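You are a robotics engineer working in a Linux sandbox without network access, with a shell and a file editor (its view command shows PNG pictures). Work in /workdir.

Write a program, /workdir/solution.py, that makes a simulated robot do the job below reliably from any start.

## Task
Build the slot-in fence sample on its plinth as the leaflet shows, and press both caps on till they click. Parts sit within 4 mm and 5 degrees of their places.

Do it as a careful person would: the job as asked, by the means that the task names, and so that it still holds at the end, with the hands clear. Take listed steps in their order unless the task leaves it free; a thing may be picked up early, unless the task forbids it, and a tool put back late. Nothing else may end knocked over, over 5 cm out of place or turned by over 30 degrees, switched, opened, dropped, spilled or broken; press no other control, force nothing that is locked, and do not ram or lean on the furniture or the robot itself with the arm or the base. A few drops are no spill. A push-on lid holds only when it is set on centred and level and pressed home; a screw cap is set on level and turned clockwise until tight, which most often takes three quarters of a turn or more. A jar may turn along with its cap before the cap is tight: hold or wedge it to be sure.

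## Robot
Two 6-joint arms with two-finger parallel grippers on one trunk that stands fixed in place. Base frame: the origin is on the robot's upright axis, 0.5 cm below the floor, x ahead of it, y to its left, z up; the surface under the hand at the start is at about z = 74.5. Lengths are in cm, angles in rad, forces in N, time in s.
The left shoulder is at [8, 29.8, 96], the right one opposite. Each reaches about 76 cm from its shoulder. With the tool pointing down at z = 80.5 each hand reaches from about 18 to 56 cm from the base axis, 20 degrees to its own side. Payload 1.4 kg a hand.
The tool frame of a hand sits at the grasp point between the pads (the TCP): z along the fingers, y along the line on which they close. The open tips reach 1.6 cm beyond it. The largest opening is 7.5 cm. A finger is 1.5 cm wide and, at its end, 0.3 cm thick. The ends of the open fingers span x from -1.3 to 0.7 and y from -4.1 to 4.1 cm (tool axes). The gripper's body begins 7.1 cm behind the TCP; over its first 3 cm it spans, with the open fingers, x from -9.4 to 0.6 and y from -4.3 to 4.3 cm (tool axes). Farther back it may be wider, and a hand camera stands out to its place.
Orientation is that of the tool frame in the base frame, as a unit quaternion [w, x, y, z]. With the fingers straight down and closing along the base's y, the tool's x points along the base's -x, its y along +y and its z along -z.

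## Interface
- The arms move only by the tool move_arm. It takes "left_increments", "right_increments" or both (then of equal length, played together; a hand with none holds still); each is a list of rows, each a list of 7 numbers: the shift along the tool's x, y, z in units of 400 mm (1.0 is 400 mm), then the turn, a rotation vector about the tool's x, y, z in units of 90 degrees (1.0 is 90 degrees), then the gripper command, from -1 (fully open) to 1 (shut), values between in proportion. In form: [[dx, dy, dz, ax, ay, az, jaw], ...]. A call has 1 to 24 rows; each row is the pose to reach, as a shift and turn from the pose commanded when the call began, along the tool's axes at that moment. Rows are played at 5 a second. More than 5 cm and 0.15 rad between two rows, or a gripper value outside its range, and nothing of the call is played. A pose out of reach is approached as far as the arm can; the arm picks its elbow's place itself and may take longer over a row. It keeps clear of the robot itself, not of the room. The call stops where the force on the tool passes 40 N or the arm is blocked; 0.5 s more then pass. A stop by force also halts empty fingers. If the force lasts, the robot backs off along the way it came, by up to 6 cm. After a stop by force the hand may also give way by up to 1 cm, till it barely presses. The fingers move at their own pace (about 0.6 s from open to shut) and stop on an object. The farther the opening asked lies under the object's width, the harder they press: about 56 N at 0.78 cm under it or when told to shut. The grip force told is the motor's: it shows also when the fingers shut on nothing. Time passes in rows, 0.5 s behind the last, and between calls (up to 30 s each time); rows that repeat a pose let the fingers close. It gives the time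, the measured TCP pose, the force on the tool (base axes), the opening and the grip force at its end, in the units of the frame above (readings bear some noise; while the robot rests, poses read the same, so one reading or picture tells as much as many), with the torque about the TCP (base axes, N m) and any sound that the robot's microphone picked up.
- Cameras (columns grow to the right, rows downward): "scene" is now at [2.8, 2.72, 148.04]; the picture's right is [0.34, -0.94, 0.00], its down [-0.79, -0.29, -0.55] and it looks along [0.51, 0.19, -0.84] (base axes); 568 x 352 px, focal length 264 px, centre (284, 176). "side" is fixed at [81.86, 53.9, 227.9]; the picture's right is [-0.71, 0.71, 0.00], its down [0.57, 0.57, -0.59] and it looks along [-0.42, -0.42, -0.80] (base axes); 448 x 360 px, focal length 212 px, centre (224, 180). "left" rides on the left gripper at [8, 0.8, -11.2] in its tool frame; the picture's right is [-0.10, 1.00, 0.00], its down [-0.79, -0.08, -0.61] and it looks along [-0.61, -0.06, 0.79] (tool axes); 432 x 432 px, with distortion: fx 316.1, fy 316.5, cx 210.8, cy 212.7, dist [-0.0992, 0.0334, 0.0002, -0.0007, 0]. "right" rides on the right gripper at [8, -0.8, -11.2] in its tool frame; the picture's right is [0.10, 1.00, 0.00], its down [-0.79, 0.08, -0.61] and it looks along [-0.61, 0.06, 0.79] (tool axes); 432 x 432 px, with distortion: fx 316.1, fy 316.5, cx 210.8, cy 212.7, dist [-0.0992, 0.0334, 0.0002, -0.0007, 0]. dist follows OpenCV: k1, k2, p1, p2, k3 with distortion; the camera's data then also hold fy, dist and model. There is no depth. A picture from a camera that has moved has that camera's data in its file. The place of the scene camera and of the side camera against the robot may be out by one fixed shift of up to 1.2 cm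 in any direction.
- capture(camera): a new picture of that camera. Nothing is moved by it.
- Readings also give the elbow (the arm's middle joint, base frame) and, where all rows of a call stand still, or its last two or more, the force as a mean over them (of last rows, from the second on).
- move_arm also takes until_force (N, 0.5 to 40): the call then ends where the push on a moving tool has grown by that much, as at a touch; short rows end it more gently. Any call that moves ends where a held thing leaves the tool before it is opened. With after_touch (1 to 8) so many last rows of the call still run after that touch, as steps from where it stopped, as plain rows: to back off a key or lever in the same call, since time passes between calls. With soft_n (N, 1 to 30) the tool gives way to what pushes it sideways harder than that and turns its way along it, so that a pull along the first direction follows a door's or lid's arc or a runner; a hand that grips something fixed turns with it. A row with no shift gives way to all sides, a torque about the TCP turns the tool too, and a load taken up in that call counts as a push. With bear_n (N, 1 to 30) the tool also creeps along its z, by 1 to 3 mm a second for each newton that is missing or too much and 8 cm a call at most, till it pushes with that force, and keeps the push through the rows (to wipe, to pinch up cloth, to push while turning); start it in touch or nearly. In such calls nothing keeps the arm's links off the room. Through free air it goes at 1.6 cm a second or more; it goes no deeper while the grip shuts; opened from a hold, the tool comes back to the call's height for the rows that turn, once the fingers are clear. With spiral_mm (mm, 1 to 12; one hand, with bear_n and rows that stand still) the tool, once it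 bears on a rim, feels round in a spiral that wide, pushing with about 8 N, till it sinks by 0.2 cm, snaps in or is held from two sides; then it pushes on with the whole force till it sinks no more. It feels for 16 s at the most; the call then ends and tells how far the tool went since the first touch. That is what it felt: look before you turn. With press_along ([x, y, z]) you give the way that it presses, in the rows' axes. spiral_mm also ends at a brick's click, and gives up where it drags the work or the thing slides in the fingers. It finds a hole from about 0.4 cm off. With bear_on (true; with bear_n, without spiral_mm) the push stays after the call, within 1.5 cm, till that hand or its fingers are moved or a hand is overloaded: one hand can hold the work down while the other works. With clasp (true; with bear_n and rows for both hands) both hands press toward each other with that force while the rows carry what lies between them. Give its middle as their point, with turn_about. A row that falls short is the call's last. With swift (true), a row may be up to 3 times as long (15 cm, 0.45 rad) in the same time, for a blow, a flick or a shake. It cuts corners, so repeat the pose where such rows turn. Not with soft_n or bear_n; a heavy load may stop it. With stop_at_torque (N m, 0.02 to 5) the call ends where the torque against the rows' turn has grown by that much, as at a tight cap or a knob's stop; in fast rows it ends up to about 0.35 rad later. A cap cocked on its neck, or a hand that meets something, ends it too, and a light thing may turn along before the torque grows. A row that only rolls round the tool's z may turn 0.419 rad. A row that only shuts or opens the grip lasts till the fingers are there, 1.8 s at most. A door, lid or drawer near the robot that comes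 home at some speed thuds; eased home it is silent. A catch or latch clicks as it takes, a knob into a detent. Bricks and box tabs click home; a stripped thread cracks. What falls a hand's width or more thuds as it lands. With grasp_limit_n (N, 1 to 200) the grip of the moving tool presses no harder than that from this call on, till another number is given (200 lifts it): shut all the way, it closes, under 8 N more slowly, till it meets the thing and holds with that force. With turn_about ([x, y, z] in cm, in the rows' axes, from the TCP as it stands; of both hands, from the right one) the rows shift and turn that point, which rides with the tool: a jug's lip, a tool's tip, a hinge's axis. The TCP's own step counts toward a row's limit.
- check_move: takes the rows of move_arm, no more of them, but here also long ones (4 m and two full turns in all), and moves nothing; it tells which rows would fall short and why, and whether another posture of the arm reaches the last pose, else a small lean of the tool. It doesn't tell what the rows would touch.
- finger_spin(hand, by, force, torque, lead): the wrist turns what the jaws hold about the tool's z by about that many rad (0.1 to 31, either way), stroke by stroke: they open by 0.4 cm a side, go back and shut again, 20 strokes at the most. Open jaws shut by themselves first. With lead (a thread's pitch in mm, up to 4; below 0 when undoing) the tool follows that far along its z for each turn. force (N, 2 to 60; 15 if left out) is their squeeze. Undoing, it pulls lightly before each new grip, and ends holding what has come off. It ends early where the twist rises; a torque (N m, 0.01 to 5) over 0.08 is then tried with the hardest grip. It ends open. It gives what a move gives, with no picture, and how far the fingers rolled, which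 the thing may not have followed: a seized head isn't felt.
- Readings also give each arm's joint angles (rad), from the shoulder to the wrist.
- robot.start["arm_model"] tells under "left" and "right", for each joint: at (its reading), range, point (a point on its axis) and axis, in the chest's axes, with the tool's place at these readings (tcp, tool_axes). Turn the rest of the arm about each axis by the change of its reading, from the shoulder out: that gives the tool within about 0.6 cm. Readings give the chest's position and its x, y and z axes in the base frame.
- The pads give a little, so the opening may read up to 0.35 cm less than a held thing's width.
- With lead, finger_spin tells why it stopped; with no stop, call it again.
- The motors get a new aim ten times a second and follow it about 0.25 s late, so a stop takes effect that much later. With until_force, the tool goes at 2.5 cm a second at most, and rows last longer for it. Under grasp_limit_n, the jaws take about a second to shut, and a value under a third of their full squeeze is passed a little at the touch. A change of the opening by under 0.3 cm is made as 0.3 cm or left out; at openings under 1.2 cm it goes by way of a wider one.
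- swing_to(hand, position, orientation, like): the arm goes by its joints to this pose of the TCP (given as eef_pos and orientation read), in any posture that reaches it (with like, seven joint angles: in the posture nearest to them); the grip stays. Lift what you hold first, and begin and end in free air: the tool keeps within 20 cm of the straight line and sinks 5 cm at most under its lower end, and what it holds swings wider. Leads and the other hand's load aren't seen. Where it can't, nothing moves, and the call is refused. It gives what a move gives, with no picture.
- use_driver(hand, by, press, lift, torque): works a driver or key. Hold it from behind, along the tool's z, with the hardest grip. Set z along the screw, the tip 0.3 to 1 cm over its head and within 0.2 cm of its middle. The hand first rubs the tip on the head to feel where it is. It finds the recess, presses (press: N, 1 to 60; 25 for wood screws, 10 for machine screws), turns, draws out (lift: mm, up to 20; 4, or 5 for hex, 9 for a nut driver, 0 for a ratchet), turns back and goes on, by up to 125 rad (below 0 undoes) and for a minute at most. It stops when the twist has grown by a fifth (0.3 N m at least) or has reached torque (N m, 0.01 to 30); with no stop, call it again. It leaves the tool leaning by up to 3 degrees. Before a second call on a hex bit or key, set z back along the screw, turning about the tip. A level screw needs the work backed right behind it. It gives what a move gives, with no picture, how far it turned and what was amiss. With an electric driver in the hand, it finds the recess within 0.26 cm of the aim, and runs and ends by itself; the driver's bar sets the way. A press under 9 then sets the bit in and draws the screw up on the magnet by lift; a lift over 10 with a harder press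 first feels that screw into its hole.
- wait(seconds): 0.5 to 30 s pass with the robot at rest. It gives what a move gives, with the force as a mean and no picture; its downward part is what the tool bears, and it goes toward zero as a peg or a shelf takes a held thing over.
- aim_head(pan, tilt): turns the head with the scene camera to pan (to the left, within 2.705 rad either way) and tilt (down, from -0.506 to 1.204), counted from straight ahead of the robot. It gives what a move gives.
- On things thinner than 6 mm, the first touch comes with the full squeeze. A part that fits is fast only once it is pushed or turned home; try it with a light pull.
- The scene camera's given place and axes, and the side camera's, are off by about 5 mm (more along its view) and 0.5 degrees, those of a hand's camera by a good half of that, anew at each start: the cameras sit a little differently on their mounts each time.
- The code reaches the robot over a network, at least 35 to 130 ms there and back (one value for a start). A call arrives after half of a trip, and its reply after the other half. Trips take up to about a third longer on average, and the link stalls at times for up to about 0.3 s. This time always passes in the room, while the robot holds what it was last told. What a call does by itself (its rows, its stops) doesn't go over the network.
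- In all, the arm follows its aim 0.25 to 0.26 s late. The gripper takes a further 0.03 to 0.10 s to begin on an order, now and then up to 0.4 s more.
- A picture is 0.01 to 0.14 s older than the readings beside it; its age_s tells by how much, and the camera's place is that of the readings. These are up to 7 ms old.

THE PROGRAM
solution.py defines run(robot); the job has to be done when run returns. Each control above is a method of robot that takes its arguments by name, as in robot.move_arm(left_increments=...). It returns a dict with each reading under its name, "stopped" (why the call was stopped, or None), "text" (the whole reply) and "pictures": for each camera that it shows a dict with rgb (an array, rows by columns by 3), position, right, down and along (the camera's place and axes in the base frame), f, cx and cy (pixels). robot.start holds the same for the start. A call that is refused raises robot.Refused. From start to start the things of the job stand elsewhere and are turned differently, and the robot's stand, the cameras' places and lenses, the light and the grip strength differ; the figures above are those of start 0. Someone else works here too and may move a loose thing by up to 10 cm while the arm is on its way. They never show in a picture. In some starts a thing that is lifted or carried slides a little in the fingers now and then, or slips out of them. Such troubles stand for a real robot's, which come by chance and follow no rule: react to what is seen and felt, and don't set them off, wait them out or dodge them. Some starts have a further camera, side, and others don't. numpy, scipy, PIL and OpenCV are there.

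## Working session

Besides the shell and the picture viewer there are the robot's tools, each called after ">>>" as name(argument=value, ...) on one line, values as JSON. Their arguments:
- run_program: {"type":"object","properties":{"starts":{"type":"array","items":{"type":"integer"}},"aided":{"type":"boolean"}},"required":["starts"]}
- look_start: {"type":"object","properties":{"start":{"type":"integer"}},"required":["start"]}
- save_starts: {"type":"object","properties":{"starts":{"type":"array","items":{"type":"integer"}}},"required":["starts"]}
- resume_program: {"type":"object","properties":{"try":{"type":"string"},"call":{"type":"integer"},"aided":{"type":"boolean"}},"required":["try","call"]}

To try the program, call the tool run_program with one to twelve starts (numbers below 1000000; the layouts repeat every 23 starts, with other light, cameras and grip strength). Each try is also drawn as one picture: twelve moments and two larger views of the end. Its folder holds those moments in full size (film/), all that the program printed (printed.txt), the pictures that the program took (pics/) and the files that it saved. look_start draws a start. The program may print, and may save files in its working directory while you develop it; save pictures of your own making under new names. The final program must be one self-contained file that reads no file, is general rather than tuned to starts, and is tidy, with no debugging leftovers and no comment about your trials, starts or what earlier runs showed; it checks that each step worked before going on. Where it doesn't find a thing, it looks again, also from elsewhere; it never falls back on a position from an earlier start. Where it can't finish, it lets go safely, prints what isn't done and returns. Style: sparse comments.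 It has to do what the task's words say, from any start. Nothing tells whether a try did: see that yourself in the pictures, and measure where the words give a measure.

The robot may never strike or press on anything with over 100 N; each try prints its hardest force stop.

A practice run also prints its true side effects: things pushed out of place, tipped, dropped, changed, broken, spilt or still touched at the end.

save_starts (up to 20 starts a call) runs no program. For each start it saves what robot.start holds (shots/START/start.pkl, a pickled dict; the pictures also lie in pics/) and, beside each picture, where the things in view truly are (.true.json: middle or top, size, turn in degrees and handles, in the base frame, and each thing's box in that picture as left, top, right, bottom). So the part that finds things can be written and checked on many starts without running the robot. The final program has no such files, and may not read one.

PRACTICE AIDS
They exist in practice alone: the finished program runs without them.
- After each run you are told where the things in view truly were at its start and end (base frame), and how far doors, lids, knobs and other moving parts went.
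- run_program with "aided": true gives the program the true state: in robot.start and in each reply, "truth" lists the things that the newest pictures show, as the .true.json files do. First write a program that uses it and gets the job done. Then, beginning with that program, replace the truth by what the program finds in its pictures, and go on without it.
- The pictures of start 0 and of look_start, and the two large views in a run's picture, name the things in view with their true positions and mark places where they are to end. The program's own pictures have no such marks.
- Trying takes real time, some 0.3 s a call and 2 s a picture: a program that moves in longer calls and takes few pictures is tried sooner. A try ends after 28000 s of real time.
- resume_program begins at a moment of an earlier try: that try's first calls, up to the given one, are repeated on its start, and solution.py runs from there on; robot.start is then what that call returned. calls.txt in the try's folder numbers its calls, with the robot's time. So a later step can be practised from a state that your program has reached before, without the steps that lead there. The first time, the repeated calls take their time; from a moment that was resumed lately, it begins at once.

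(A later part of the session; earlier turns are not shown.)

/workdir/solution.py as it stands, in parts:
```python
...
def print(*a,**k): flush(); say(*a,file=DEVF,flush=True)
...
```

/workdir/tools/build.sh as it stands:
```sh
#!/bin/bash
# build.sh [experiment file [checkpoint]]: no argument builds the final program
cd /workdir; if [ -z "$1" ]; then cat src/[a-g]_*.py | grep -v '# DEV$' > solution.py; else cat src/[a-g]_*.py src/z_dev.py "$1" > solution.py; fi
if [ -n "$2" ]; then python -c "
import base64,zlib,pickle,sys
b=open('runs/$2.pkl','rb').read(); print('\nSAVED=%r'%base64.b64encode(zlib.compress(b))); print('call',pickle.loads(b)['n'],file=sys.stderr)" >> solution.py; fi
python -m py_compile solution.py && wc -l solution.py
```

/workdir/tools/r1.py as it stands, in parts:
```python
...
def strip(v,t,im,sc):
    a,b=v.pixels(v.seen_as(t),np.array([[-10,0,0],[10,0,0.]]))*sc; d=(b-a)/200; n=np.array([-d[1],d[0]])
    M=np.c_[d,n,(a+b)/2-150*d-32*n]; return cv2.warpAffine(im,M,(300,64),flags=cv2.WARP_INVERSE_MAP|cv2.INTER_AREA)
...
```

>>> run_program(starts=[113,127,128,130,133,122,125,126], aided=true)

```text
start 113: the program ran to its end; ended at 731 s after 329 calls; force stops 0; side effects: none; picture: runs/039_start113/film.png
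truly, at the start (base frame, cm): fence plinth middle [53.1, 16.0, 75.6], turned -89.0 degrees; grooved post middle [64.2, 42.7, 83.7], turned -60.0 degrees; grooved post middle [72.5, -11.7, 83.7], turned -70.0 degrees; fence rail middle [45.3, 48.7, 73.9], turned -91.0 degrees; larch slat middle [35.8, -11.6, 74.5], turned -94.0 degrees; larch slat middle [36.2, 44.8, 74.5], turned -116.0 degrees; larch slat middle [60.9, -16.4, 74.5], turned -48.0 degrees; teal slat middle [53.0, 45.8, 74.5], turned -84.0 degrees; larch slat middle [57.9, 47.0, 74.5], turned -86.0 degrees; fence rail middle [48.1, -21.1, 73.9], turned -91.0 degrees; pyramid cap middle [37.9, 18.9, 74.1], turned -89.0 degrees; pyramid cap middle [42.1, 6.0, 74.1], turned -112.0 degrees; fence sample leaflet middle [72.9, 15.9, 86.1], turned -88.0 degrees
truly, at the end (base frame, cm): fence plinth middle [53.1, 16.0, 75.6], turned -89.0 degrees; grooved post middle [52.8, 26.3, 86.2], turned -89.0 degrees; grooved post middle [53.3, 5.7, 86.2], turned -89.0 degrees; fence rail middle [45.3, 48.7, 73.9], turned -91.0 degrees; larch slat middle [53.0, 15.9, 81.5], turned -89.0 degrees; larch slat middle [53.0, 15.9, 84.3], turned -89.0 degrees; larch slat middle [60.9, -16.4, 74.5], turned -48.0 degrees; teal slat middle [53.0, 45.8, 74.5], turned -84.0 degrees; larch slat middle [57.9, 47.0, 74.5], turned -86.0 degrees; fence rail middle [53.0, 15.9, 79.3], turned -89.0 degrees; pyramid cap middle [37.9, 18.9, 74.1], turned -89.0 degrees; pyramid cap middle [42.1, 6.0, 74.1], turned -112.0 degrees
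skew rail 5 8
T2: rail did not go in
skew larch 5 -8
T3: larch did not go in
skew larch -4 8
T4: larch did not go in
done 5 calls 329 looks 82 real 873

start 127: the program ran to its end; ended at 719 s after 317 calls; force stops 0; side effects: none; picture: runs/039_start127/film.png
truly, at the start (base frame, cm): fence plinth middle [56.0, 20.3, 75.9], turned -80.0 degrees; grooved post middle [56.2, 54.9, 84.0], turned -78.0 degrees; grooved post middle [67.0, -2.8, 84.0], turned -46.0 degrees; fence rail middle [37.9, 48.5, 74.2], turned -78.0 degrees; larch slat middle [51.5, -14.8, 74.7], turned -90.0 degrees; larch slat middle [32.5, 37.5, 74.7], turned -97.0 degrees; larch slat middle [60.8, -11.9, 74.7], turned -93.0 degrees; teal slat middle [40.6, 56.0, 74.7], turned -78.0 degrees; larch slat middle [49.2, 47.7, 74.7], turned -80.0 degrees; fence rail middle [38.6, -3.2, 74.2], turned -69.0 degrees; pyramid cap middle [39.3, 21.1, 74.3], turned -75.0 degrees; pyramid cap middle [43.9, 12.1, 74.3], turned -58.0 degrees; fence sample leaflet middle [72.5, 29.1, 86.1], turned -76.0 degrees
truly, at the end (base frame, cm): fence plinth middle [56.0, 20.3, 75.9], turned -81.0 degrees; grooved post middle [54.3, 30.4, 86.5], turned -81.0 degrees; grooved post middle [57.7, 10.1, 86.5], turned -81.0 degrees; fence rail middle [37.9, 48.5, 74.2], turned -78.0 degrees; larch slat middle [56.0, 20.1, 84.6], turned -81.0 degrees; larch slat middle [56.1, 20.2, 81.8], turned -81.0 degrees; larch slat middle [60.8, -11.9, 74.7], turned -93.0 degrees; teal slat middle [40.6, 56.0, 74.7], turned -78.0 degrees; larch slat middle [49.2, 47.7, 74.7], turned -80.0 degrees; fence rail middle [56.0, 20.1, 79.5], turned -80.0 degrees; pyramid cap middle [39.3, 21.1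, 74.3], turned -75.0 degrees; pyramid cap middle [43.9, 12.1, 74.3], turned -58.0 degrees
skew rail 4 -8
skew larch 4 8
T3: larch did not go in
skew larch -5 -8
T4: larch did not go in
done 5 calls 317 looks 78 real 901

start 128: the program ran to its end; ended at 746 s after 336 calls; force stops 0; side effects: none; picture: runs/039_start128/film.png
truly, at the start (base frame, cm): fence plinth middle [56.9, 3.0, 75.7], turned -99.0 degrees; grooved post middle [73.4, 28.1, 84.0], turned -82.0 degrees; grooved post middle [58.3, -19.1, 84.0], turned -66.0 degrees; fence rail middle [53.2, 38.4, 73.9], turned -105.0 degrees; larch slat middle [30.8, -12.7, 74.5], turned -104.0 degrees; larch slat middle [41.8, 32.4, 74.5], turned -80.0 degrees; larch slat middle [52.8, -32.5, 74.5], turned -101.0 degrees; teal slat middle [58.4, 34.2, 74.5], turned -100.0 degrees; larch slat middle [65.5, 33.0, 74.5], turned -97.0 degrees; fence rail middle [36.7, -11.5, 73.9], turned -93.0 degrees; pyramid cap middle [45.4, 5.6, 74.1], turned -105.0 degrees; pyramid cap middle [43.5, -2.0, 74.1], turned -97.0 degrees
truly, at the end (base frame, cm): fence plinth middle [56.9, 2.9, 75.7], turned -99.0 degrees; grooved post middle [58.6, 13.4, 86.6], turned -100.0 degrees; grooved post middle [55.1, -7.5, 86.6], turned -99.0 degrees; fence rail middle [53.2, 38.4, 73.9], turned -105.0 degrees; larch slat middle [56.8, 2.8, 81.7], turned -99.0 degrees; larch slat middle [56.9, 2.8, 84.6], turned -100.0 degrees; larch slat middle [52.8, -32.5, 74.5], turned -101.0 degrees; teal slat middle [58.4, 34.2, 74.5], turned -100.0 degrees; larch slat middle [65.5, 33.0, 74.5], turned -97.0 degrees; fence rail middle [56.9, 2.8, 79.4], turned -99.0 degrees; pyramid cap middle [45.4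, 5.6, 74.1], turned -105.0 degrees; pyramid cap middle [43.5, -2.0, 74.1], turned -97.0 degrees
skew rail -5 8
T2: rail did not go in
skew larch -4 8
T3: larch did not go in
skew larch 4 -8
T4: larch did not go in
done 5 calls 336 looks 83 real 932

start 130: the program ran to its end; ended at 712 s after 324 calls; force stops 0; side effects: none; picture: runs/039_start130/film.png
truly, at the start (base frame, cm): fence plinth middle [54.0, 14.6, 76.4], turned -81.0 degrees; grooved post middle [62.7, 39.9, 84.4], turned -80.0 degrees; grooved post middle [61.9, -13.2, 84.4], turned -70.0 degrees; fence rail middle [33.2, 35.5, 74.7], turned -97.0 degrees; larch slat middle [37.6, -14.2, 75.3], turned -110.0 degrees; larch slat middle [40.6, 50.9, 75.3], turned -72.0 degrees; larch slat middle [55.9, -15.9, 75.3], turned -75.0 degrees; teal slat middle [49.6, 46.8, 75.3], turned -87.0 degrees; larch slat middle [55.3, 46.4, 75.3], turned -71.0 degrees; fence rail middle [48.8, -15.8, 74.7], turned -82.0 degrees; pyramid cap middle [39.8, 15.6, 74.9], turned -77.0 degrees; pyramid cap middle [43.7, 6.1, 74.9], turned -83.0 degrees
truly, at the end (base frame, cm): fence plinth middle [54.0, 14.6, 76.4], turned -81.0 degrees; grooved post middle [52.3, 24.7, 86.9], turned -81.0 degrees; grooved post middle [55.6, 4.5, 86.9], turned -81.0 degrees; fence rail middle [54.0, 14.5, 80.0], turned 99.0 degrees; larch slat middle [54.0, 14.5, 82.2], turned -81.0 degrees; larch slat middle [40.6, 50.9, 75.3], turned -72.0 degrees; larch slat middle [53.9, 14.5, 85.0], turned 99.0 degrees; teal slat middle [49.6, 46.8, 75.3], turned -87.0 degrees; larch slat middle [55.3, 46.4, 75.3], turned -71.0 degrees; fence rail middle [48.8, -15.8, 74.7], turned -82.0 degrees; pyramid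 cap middle [39.8, 15.6, 74.9], turned -77.0 degrees; pyramid cap middle [43.7, 6.1, 74.9], turned -83.0 degrees
skew rail 4 -8
T2: rail did not go in
skew larch -5 8
T3: larch did not go in
skew larch -4 -8
T4: larch did not go in
done 5 calls 324 looks 83 real 888

start 133: the program ran to its end; ended at 794 s after 358 calls; force stops 0; side effects: none; picture: runs/039_start133/film.png
truly, at the start (base frame, cm): fence plinth middle [54.1, 16.9, 76.7], turned -83.0 degrees; grooved post middle [65.8, 46.4, 84.6], turned -98.0 degrees; grooved post middle [65.9, -6.7, 84.6], turned -101.0 degrees; fence rail middle [41.5, 44.3, 74.9], turned -89.0 degrees; larch slat middle [41.8, -17.9, 75.5], turned -109.0 degrees; larch slat middle [24.5, 39.3, 75.5], turned -98.0 degrees; larch slat middle [58.2, -13.7, 75.5], turned -75.0 degrees; teal slat middle [48.0, 45.4, 75.5], turned -74.0 degrees; larch slat middle [58.6, 49.4, 75.5], turned -76.0 degrees; fence rail middle [51.7, -18.7, 74.9], turned -78.0 degrees; pyramid cap middle [38.9, 26.0, 75.1], turned -87.0 degrees; pyramid cap middle [44.0, 8.7, 75.1], turned -58.0 degrees
truly, at the end (base frame, cm): fence plinth middle [54.1, 16.9, 76.7], turned -83.0 degrees; grooved post middle [52.8, 27.0, 87.1], turned -83.0 degrees; grooved post middle [55.3, 6.8, 87.1], turned -83.0 degrees; fence rail middle [41.5, 44.3, 74.9], turned -89.0 degrees; larch slat middle [54.1, 16.8, 82.4], turned -83.0 degrees; larch slat middle [54.0, 16.7, 85.2], turned 97.0 degrees; larch slat middle [58.2, -13.7, 75.5], turned -75.0 degrees; teal slat middle [48.0, 45.4, 75.5], turned -74.0 degrees; larch slat middle [58.6, 49.4, 75.5], turned -76.0 degrees; fence rail middle [54.1, 16.8, 80.2], turned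 -83.0 degrees; pyramid cap middle [38.9, 26.0, 75.1], turned -87.0 degrees; pyramid cap middle [44.0, 8.7, 75.1], turned -58.0 degrees
skew rail -4 8
T2: rail did not go in
T2: rail lay badly in hand
skew larch -4 -8
T3: larch did not go in
skew larch -5 8
T4: larch did not go in
done 5 calls 358 looks 90 real 996

start 122: the program ran to its end; ended at 815 s after 350 calls; force stops 0; side effects: none; picture: runs/039_start122/film.png
truly, at the start (base frame, cm): fence plinth middle [56.9, 14.3, 75.9], turned -74.0 degrees; grooved post middle [61.8, 42.2, 84.1], turned -93.0 degrees; grooved post middle [66.9, -15.3, 84.1], turned -93.0 degrees; fence rail middle [43.6, 49.6, 74.2], turned -77.0 degrees; larch slat middle [35.4, -7.6, 74.7], turned -84.0 degrees; larch slat middle [33.6, 32.8, 74.7], turned -111.0 degrees; larch slat middle [43.1, -5.4, 74.7], turned -102.0 degrees; teal slat middle [51.6, 47.4, 74.7], turned -80.0 degrees; larch slat middle [56.4, 45.6, 74.7], turned -81.0 degrees; fence rail middle [53.3, -19.0, 74.2], turned -81.0 degrees; pyramid cap middle [38.2, 14.2, 74.4], turned -104.0 degrees; pyramid cap middle [44.5, 8.1, 74.4], turned -79.0 degrees
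truly, at the end (base frame, cm): fence plinth middle [56.6, 14.1, 75.9], turned -73.0 degrees; grooved post middle [53.5, 24.0, 86.6], turned -73.0 degrees; grooved post middle [59.6, 4.2, 86.6], turned -73.0 degrees; fence rail middle [43.6, 49.6, 74.2], turned -77.0 degrees; larch slat middle [56.5, 14.0, 81.8], turned -73.0 degrees; larch slat middle [33.6, 32.8, 74.7], turned -111.0 degrees; larch slat middle [56.6, 14.0, 84.7], turned -73.0 degrees; teal slat middle [51.6, 47.4, 74.7], turned -80.0 degrees; larch slat middle [56.4, 45.6, 74.7], turned -81.0 degrees; fence rail middle [56.6, 14.0, 79.6], turned -73.0 degrees; pyramid cap middle [38.2, 14.2, 74.4], turned -104.0 degrees; pyramid cap middle [44.5, 8.1, 74.4], turned -79.0 degrees
skew rail -4 8
T2: rail did not go in
skew larch -4 -8
T3: larch stuck in grooves
skew larch 4 -8
T4: larch did not go in
done 5 calls 350 looks 82 real 1020

start 125: the program ran to its end; ended at 746 s after 345 calls; force stops 0; side effects: none; picture: runs/039_start125/film.png
truly, at the start (base frame, cm): fence plinth middle [52.5, 21.3, 76.3], turned -79.0 degrees; grooved post middle [61.6, 50.0, 85.5], turned -49.0 degrees; grooved post middle [62.4, -0.2, 85.5], turned -39.0 degrees; fence rail middle [37.9, 54.8, 74.4], turned -97.0 degrees; larch slat middle [36.4, -5.5, 75.0], turned -92.0 degrees; larch slat middle [26.3, 47.4, 75.0], turned -71.0 degrees; larch slat middle [57.6, -12.2, 75.0], turned -67.0 degrees; teal slat middle [52.4, 56.7, 75.0], turned -79.0 degrees; larch slat middle [47.6, 55.5, 75.0], turned -78.0 degrees; fence rail middle [51.5, -10.6, 74.4], turned -76.0 degrees; pyramid cap middle [36.0, 25.1, 74.6], turned -107.0 degrees; pyramid cap middle [37.8, 14.6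, 74.6], turned -80.0 degrees
truly, at the end (base frame, cm): fence plinth middle [52.5, 21.3, 76.3], turned -79.0 degrees; grooved post middle [50.3, 32.8, 88.3], turned -80.0 degrees; grooved post middle [54.7, 9.8, 88.3], turned -79.0 degrees; fence rail middle [37.9, 54.8, 74.4], turned -97.0 degrees; larch slat middle [52.5, 21.1, 83.0], turned -79.0 degrees; larch slat middle [52.5, 21.2, 86.1], turned -79.0 degrees; larch slat middle [57.6, -12.2, 75.0], turned -67.0 degrees; teal slat middle [52.4, 56.7, 75.0], turned -79.0 degrees; larch slat middle [47.6, 55.5, 75.0], turned -78.0 degrees; fence rail middle [52.5, 21.1, 80.4], turned -79.0 degrees; pyramid cap middle [36.0, 25.1, 74.6], turned -107.0 degrees; pyramid cap middle [37.8, 14.6, 74.6], turned -80.0 degrees
skew rail 5 8
T2: rail did not go in
T3: larch is not where it was
skew larch -4 -8
T3: larch did not go in
skew larch 5 -8
T4: larch did not go in
done 5 calls 345 looks 85 real 927

start 126: the program ran to its end; ended at 724 s after 323 calls; force stops 0; side effects: none; picture: runs/039_start126/film.png
truly, at the start (base frame, cm): fence plinth middle [56.1, 16.1, 76.8], turned -82.0 degrees; grooved post middle [64.6, 39.2, 85.8], turned -64.0 degrees; grooved post middle [67.9, -9.5, 85.8], turned -46.0 degrees; fence rail middle [43.7, 48.2, 74.9], turned -82.0 degrees; larch slat middle [45.5, -7.0, 75.5], turned -97.0 degrees; larch slat middle [34.6, 35.0, 75.5], turned -106.0 degrees; larch slat middle [57.8, -18.1, 75.5], turned -80.0 degrees; teal slat middle [50.1, 50.3, 75.5], turned -91.0 degrees; larch slat middle [56.7, 50.1, 75.5], turned -80.0 degrees; fence rail middle [53.7, -19.0, 74.9], turned -84.0 degrees; pyramid cap middle [39.7, 18.8, 75.1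], turned -106.0 degrees; pyramid cap middle [43.9, 8.1, 75.1], turned -69.0 degrees
truly, at the end (base frame, cm): fence plinth middle [56.1, 16.1, 76.8], turned -82.0 degrees; grooved post middle [54.5, 27.5, 88.6], turned -82.0 degrees; grooved post middle [57.8, 4.7, 88.6], turned -82.0 degrees; fence rail middle [43.7, 48.2, 74.9], turned -82.0 degrees; larch slat middle [56.1, 16.0, 83.3], turned -82.0 degrees; larch slat middle [56.1, 15.9, 86.5], turned -82.0 degrees; larch slat middle [57.8, -18.1, 75.5], turned -80.0 degrees; teal slat middle [50.1, 50.3, 75.5], turned -91.0 degrees; larch slat middle [56.7, 50.1, 75.5], turned -80.0 degrees; fence rail middle [56.1, 16.0, 80.8], turned -82.0 degrees; pyramid cap middle [39.7, 18.8, 75.1], turned -106.0 degrees; pyramid cap middle [43.9, 8.1, 75.1], turned -69.0 degrees
skew rail 5 -8
T2: rail did not go in
skew larch -4 -8
T3: larch did not go in
skew larch -4 -8
T4: larch did not go in
done 5 calls 323 looks 84 real 879
```

```bash
cd /workdir && export OMP_NUM_THREADS=1 && mkdir -p old/v039 && cp src/*.py old/v039/ && tools/build.sh && grep -l '^EXC' runs/0[23]*/printed.txt | tail -5; python - <<'E'
import ast,re,collections
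s=open('solution.py').read(); t=ast.parse(s)
names=collections.Counter(re.findall(r'[A-Za-z_]\w*',re.sub(r'""".*?"""|#.*','',s)))
defs=[n.name for n in ast.walk(t) if isinstance(n,(ast.FunctionDef,ast.ClassDef))]+[n.id for n in ast.walk(t) if isinstance(n,ast.Name) and isinstance(n.ctx,ast.Store)]+[n.attr for n in ast.walk(t) if isinstance(n,ast.Attribute) and isinstance(n.ctx,ast.Store)]
print('once',sorted({d for d in defs if names[d]<2}))
loads={n.attr for n in ast.walk(t) if isinstance(n,ast.Attribute) and isinstance(n.ctx,ast.Load)}
print('attrs never read',{n.attr for n in ast.walk(t) if isinstance(n,ast.Attribute) and isinstance(n.ctx,ast.Store)}-loads)
for f in ast.walk(t):
    if isinstance(f,ast.FunctionDef):
        st={n.id for n in ast.walk(f) if isinstance(n,ast.Name) and isinstance(n.ctx,ast.Store)}|{a.arg for a in f.args.args}; ld={n.id for n in ast.walk(f) if isinstance(n,ast.Name) and isinstance(n.ctx,ast.Load)}
        if st-ld-{'_','self'}: print(f.name,st-ld-{'_','self'})
L=s.split('\n'); print([(w,sum(len(l)>w for l in L)) for w in (100,120,125,130,135)])
print(sum('#' in l for l in L),'comment lines', s.count('"""')//2,'docstrings')
for i,l in enumerate(L):
    if len(l)>120: print(i+1,len(l),l.strip()[:50])
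E
```

```text
1874 solution.py
runs/028_start22/printed.txt
once ['wrap']
attrs never read set()
fetch {'a', 'cost'}
[(100, 225), (120, 36), (125, 19), (130, 5), (135, 1)]
15 comment lines 89 docstrings
137 121 (1, q[..., 3], [0, 0, LINK]), (0, s * (QUARTER - q
189 122 return np.array(balls + [(8.8, side, -12.3, 2.2), 
271 123 corners = [(.6, 0, TIP), (-.3, 0, TIP), (.6, .3, T
339 121 self.things = [Thing(kind, self.extend([1e-4] * 6)
475 123 self.like = {'larch': orange, 'cap': orange, 'teal
599 121 """Fits one part. True: found, and the world is co
638 126 return np.mean(self.agreed) + .05 * (thing.at[2, 2
646 129 w.put_on_table(thing, pose(eye + along * (T[:3, 3]
683 123 return sum(self.agreed) - len(self.agreed) / 2 - 9
841 126 places = np.r_[w.place(w.plinth)[:2, 3], w.table] 
851 137 scores = np.mean([search.outlines(kind, T) for sea
912 126 centres = grid(*[np.linspace(-max(h - radius, 0), 
927 130 self.boxes = world.fixtures + [box for t in world.
982 126 self.P = np.diag(np.r_[np.tile(np.r_[.4 * FRICTION
1071 122 """Goes through true postures, aiming each joint b
1172 124 cost = .3 * abs(apply(T, .7 * UP)[free]) + .15 * m
1232 122 clear = (Space(w, hand, postures, skip=w.things).c
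1279 129 self.face(hand, points, side, 32, margin=3. if use
1301 130 pairs = grid(*[np.argsort(cost)[:min(70, np.isfini
1307 122 D = pose(grid([0], [0], (0, 2, 4, 0, 0))) @ inv(ho
1312 128 T = w.place(w.plinth) @ pose(rng.uniform([-15, -26
1321 129 if min(Space(w, hand, skip=[thing], balls=balls).c
1388 121 first = self.rate(hand, thing, shallow, widths + 2
1393 129 plan = min(plan, self.meeting(thing, hand, holds, 
1442 132 return Search(view, self.backdrop if view.camera =
1483 121 """Looks over the table with the hands' cameras, f
1535 131 R = turn(2, rng.uniform(-np.pi, np.pi, n)) @ rng.c
1577 122 self.close_up(eye, thing, 1.5 * unit(side - .8 * (
1594 127 CAP_ENTRY = [(10, 10, -.5, -.5, -.7), (10, 10, -.5
1606 122 self.world, self.kind, self.mouth, self.spin, self
1639 127 courses = [[f.above(1.7)] + [f.at(*f.entry[k]) for
1703 130 return [(grid((-2, 2), (-2, 2), (-2, 2, 6)), side,
1705 121 fitting, hand = self.insert(post, mouth, (0, np.pi
1720 132 fitting, hand = self.insert(bar, lambda: self.slot
1786 122 """The part to put in next: the one in hand, unles
1798 133 return min(self.loose(kind), key=lambda t: norm((w
```

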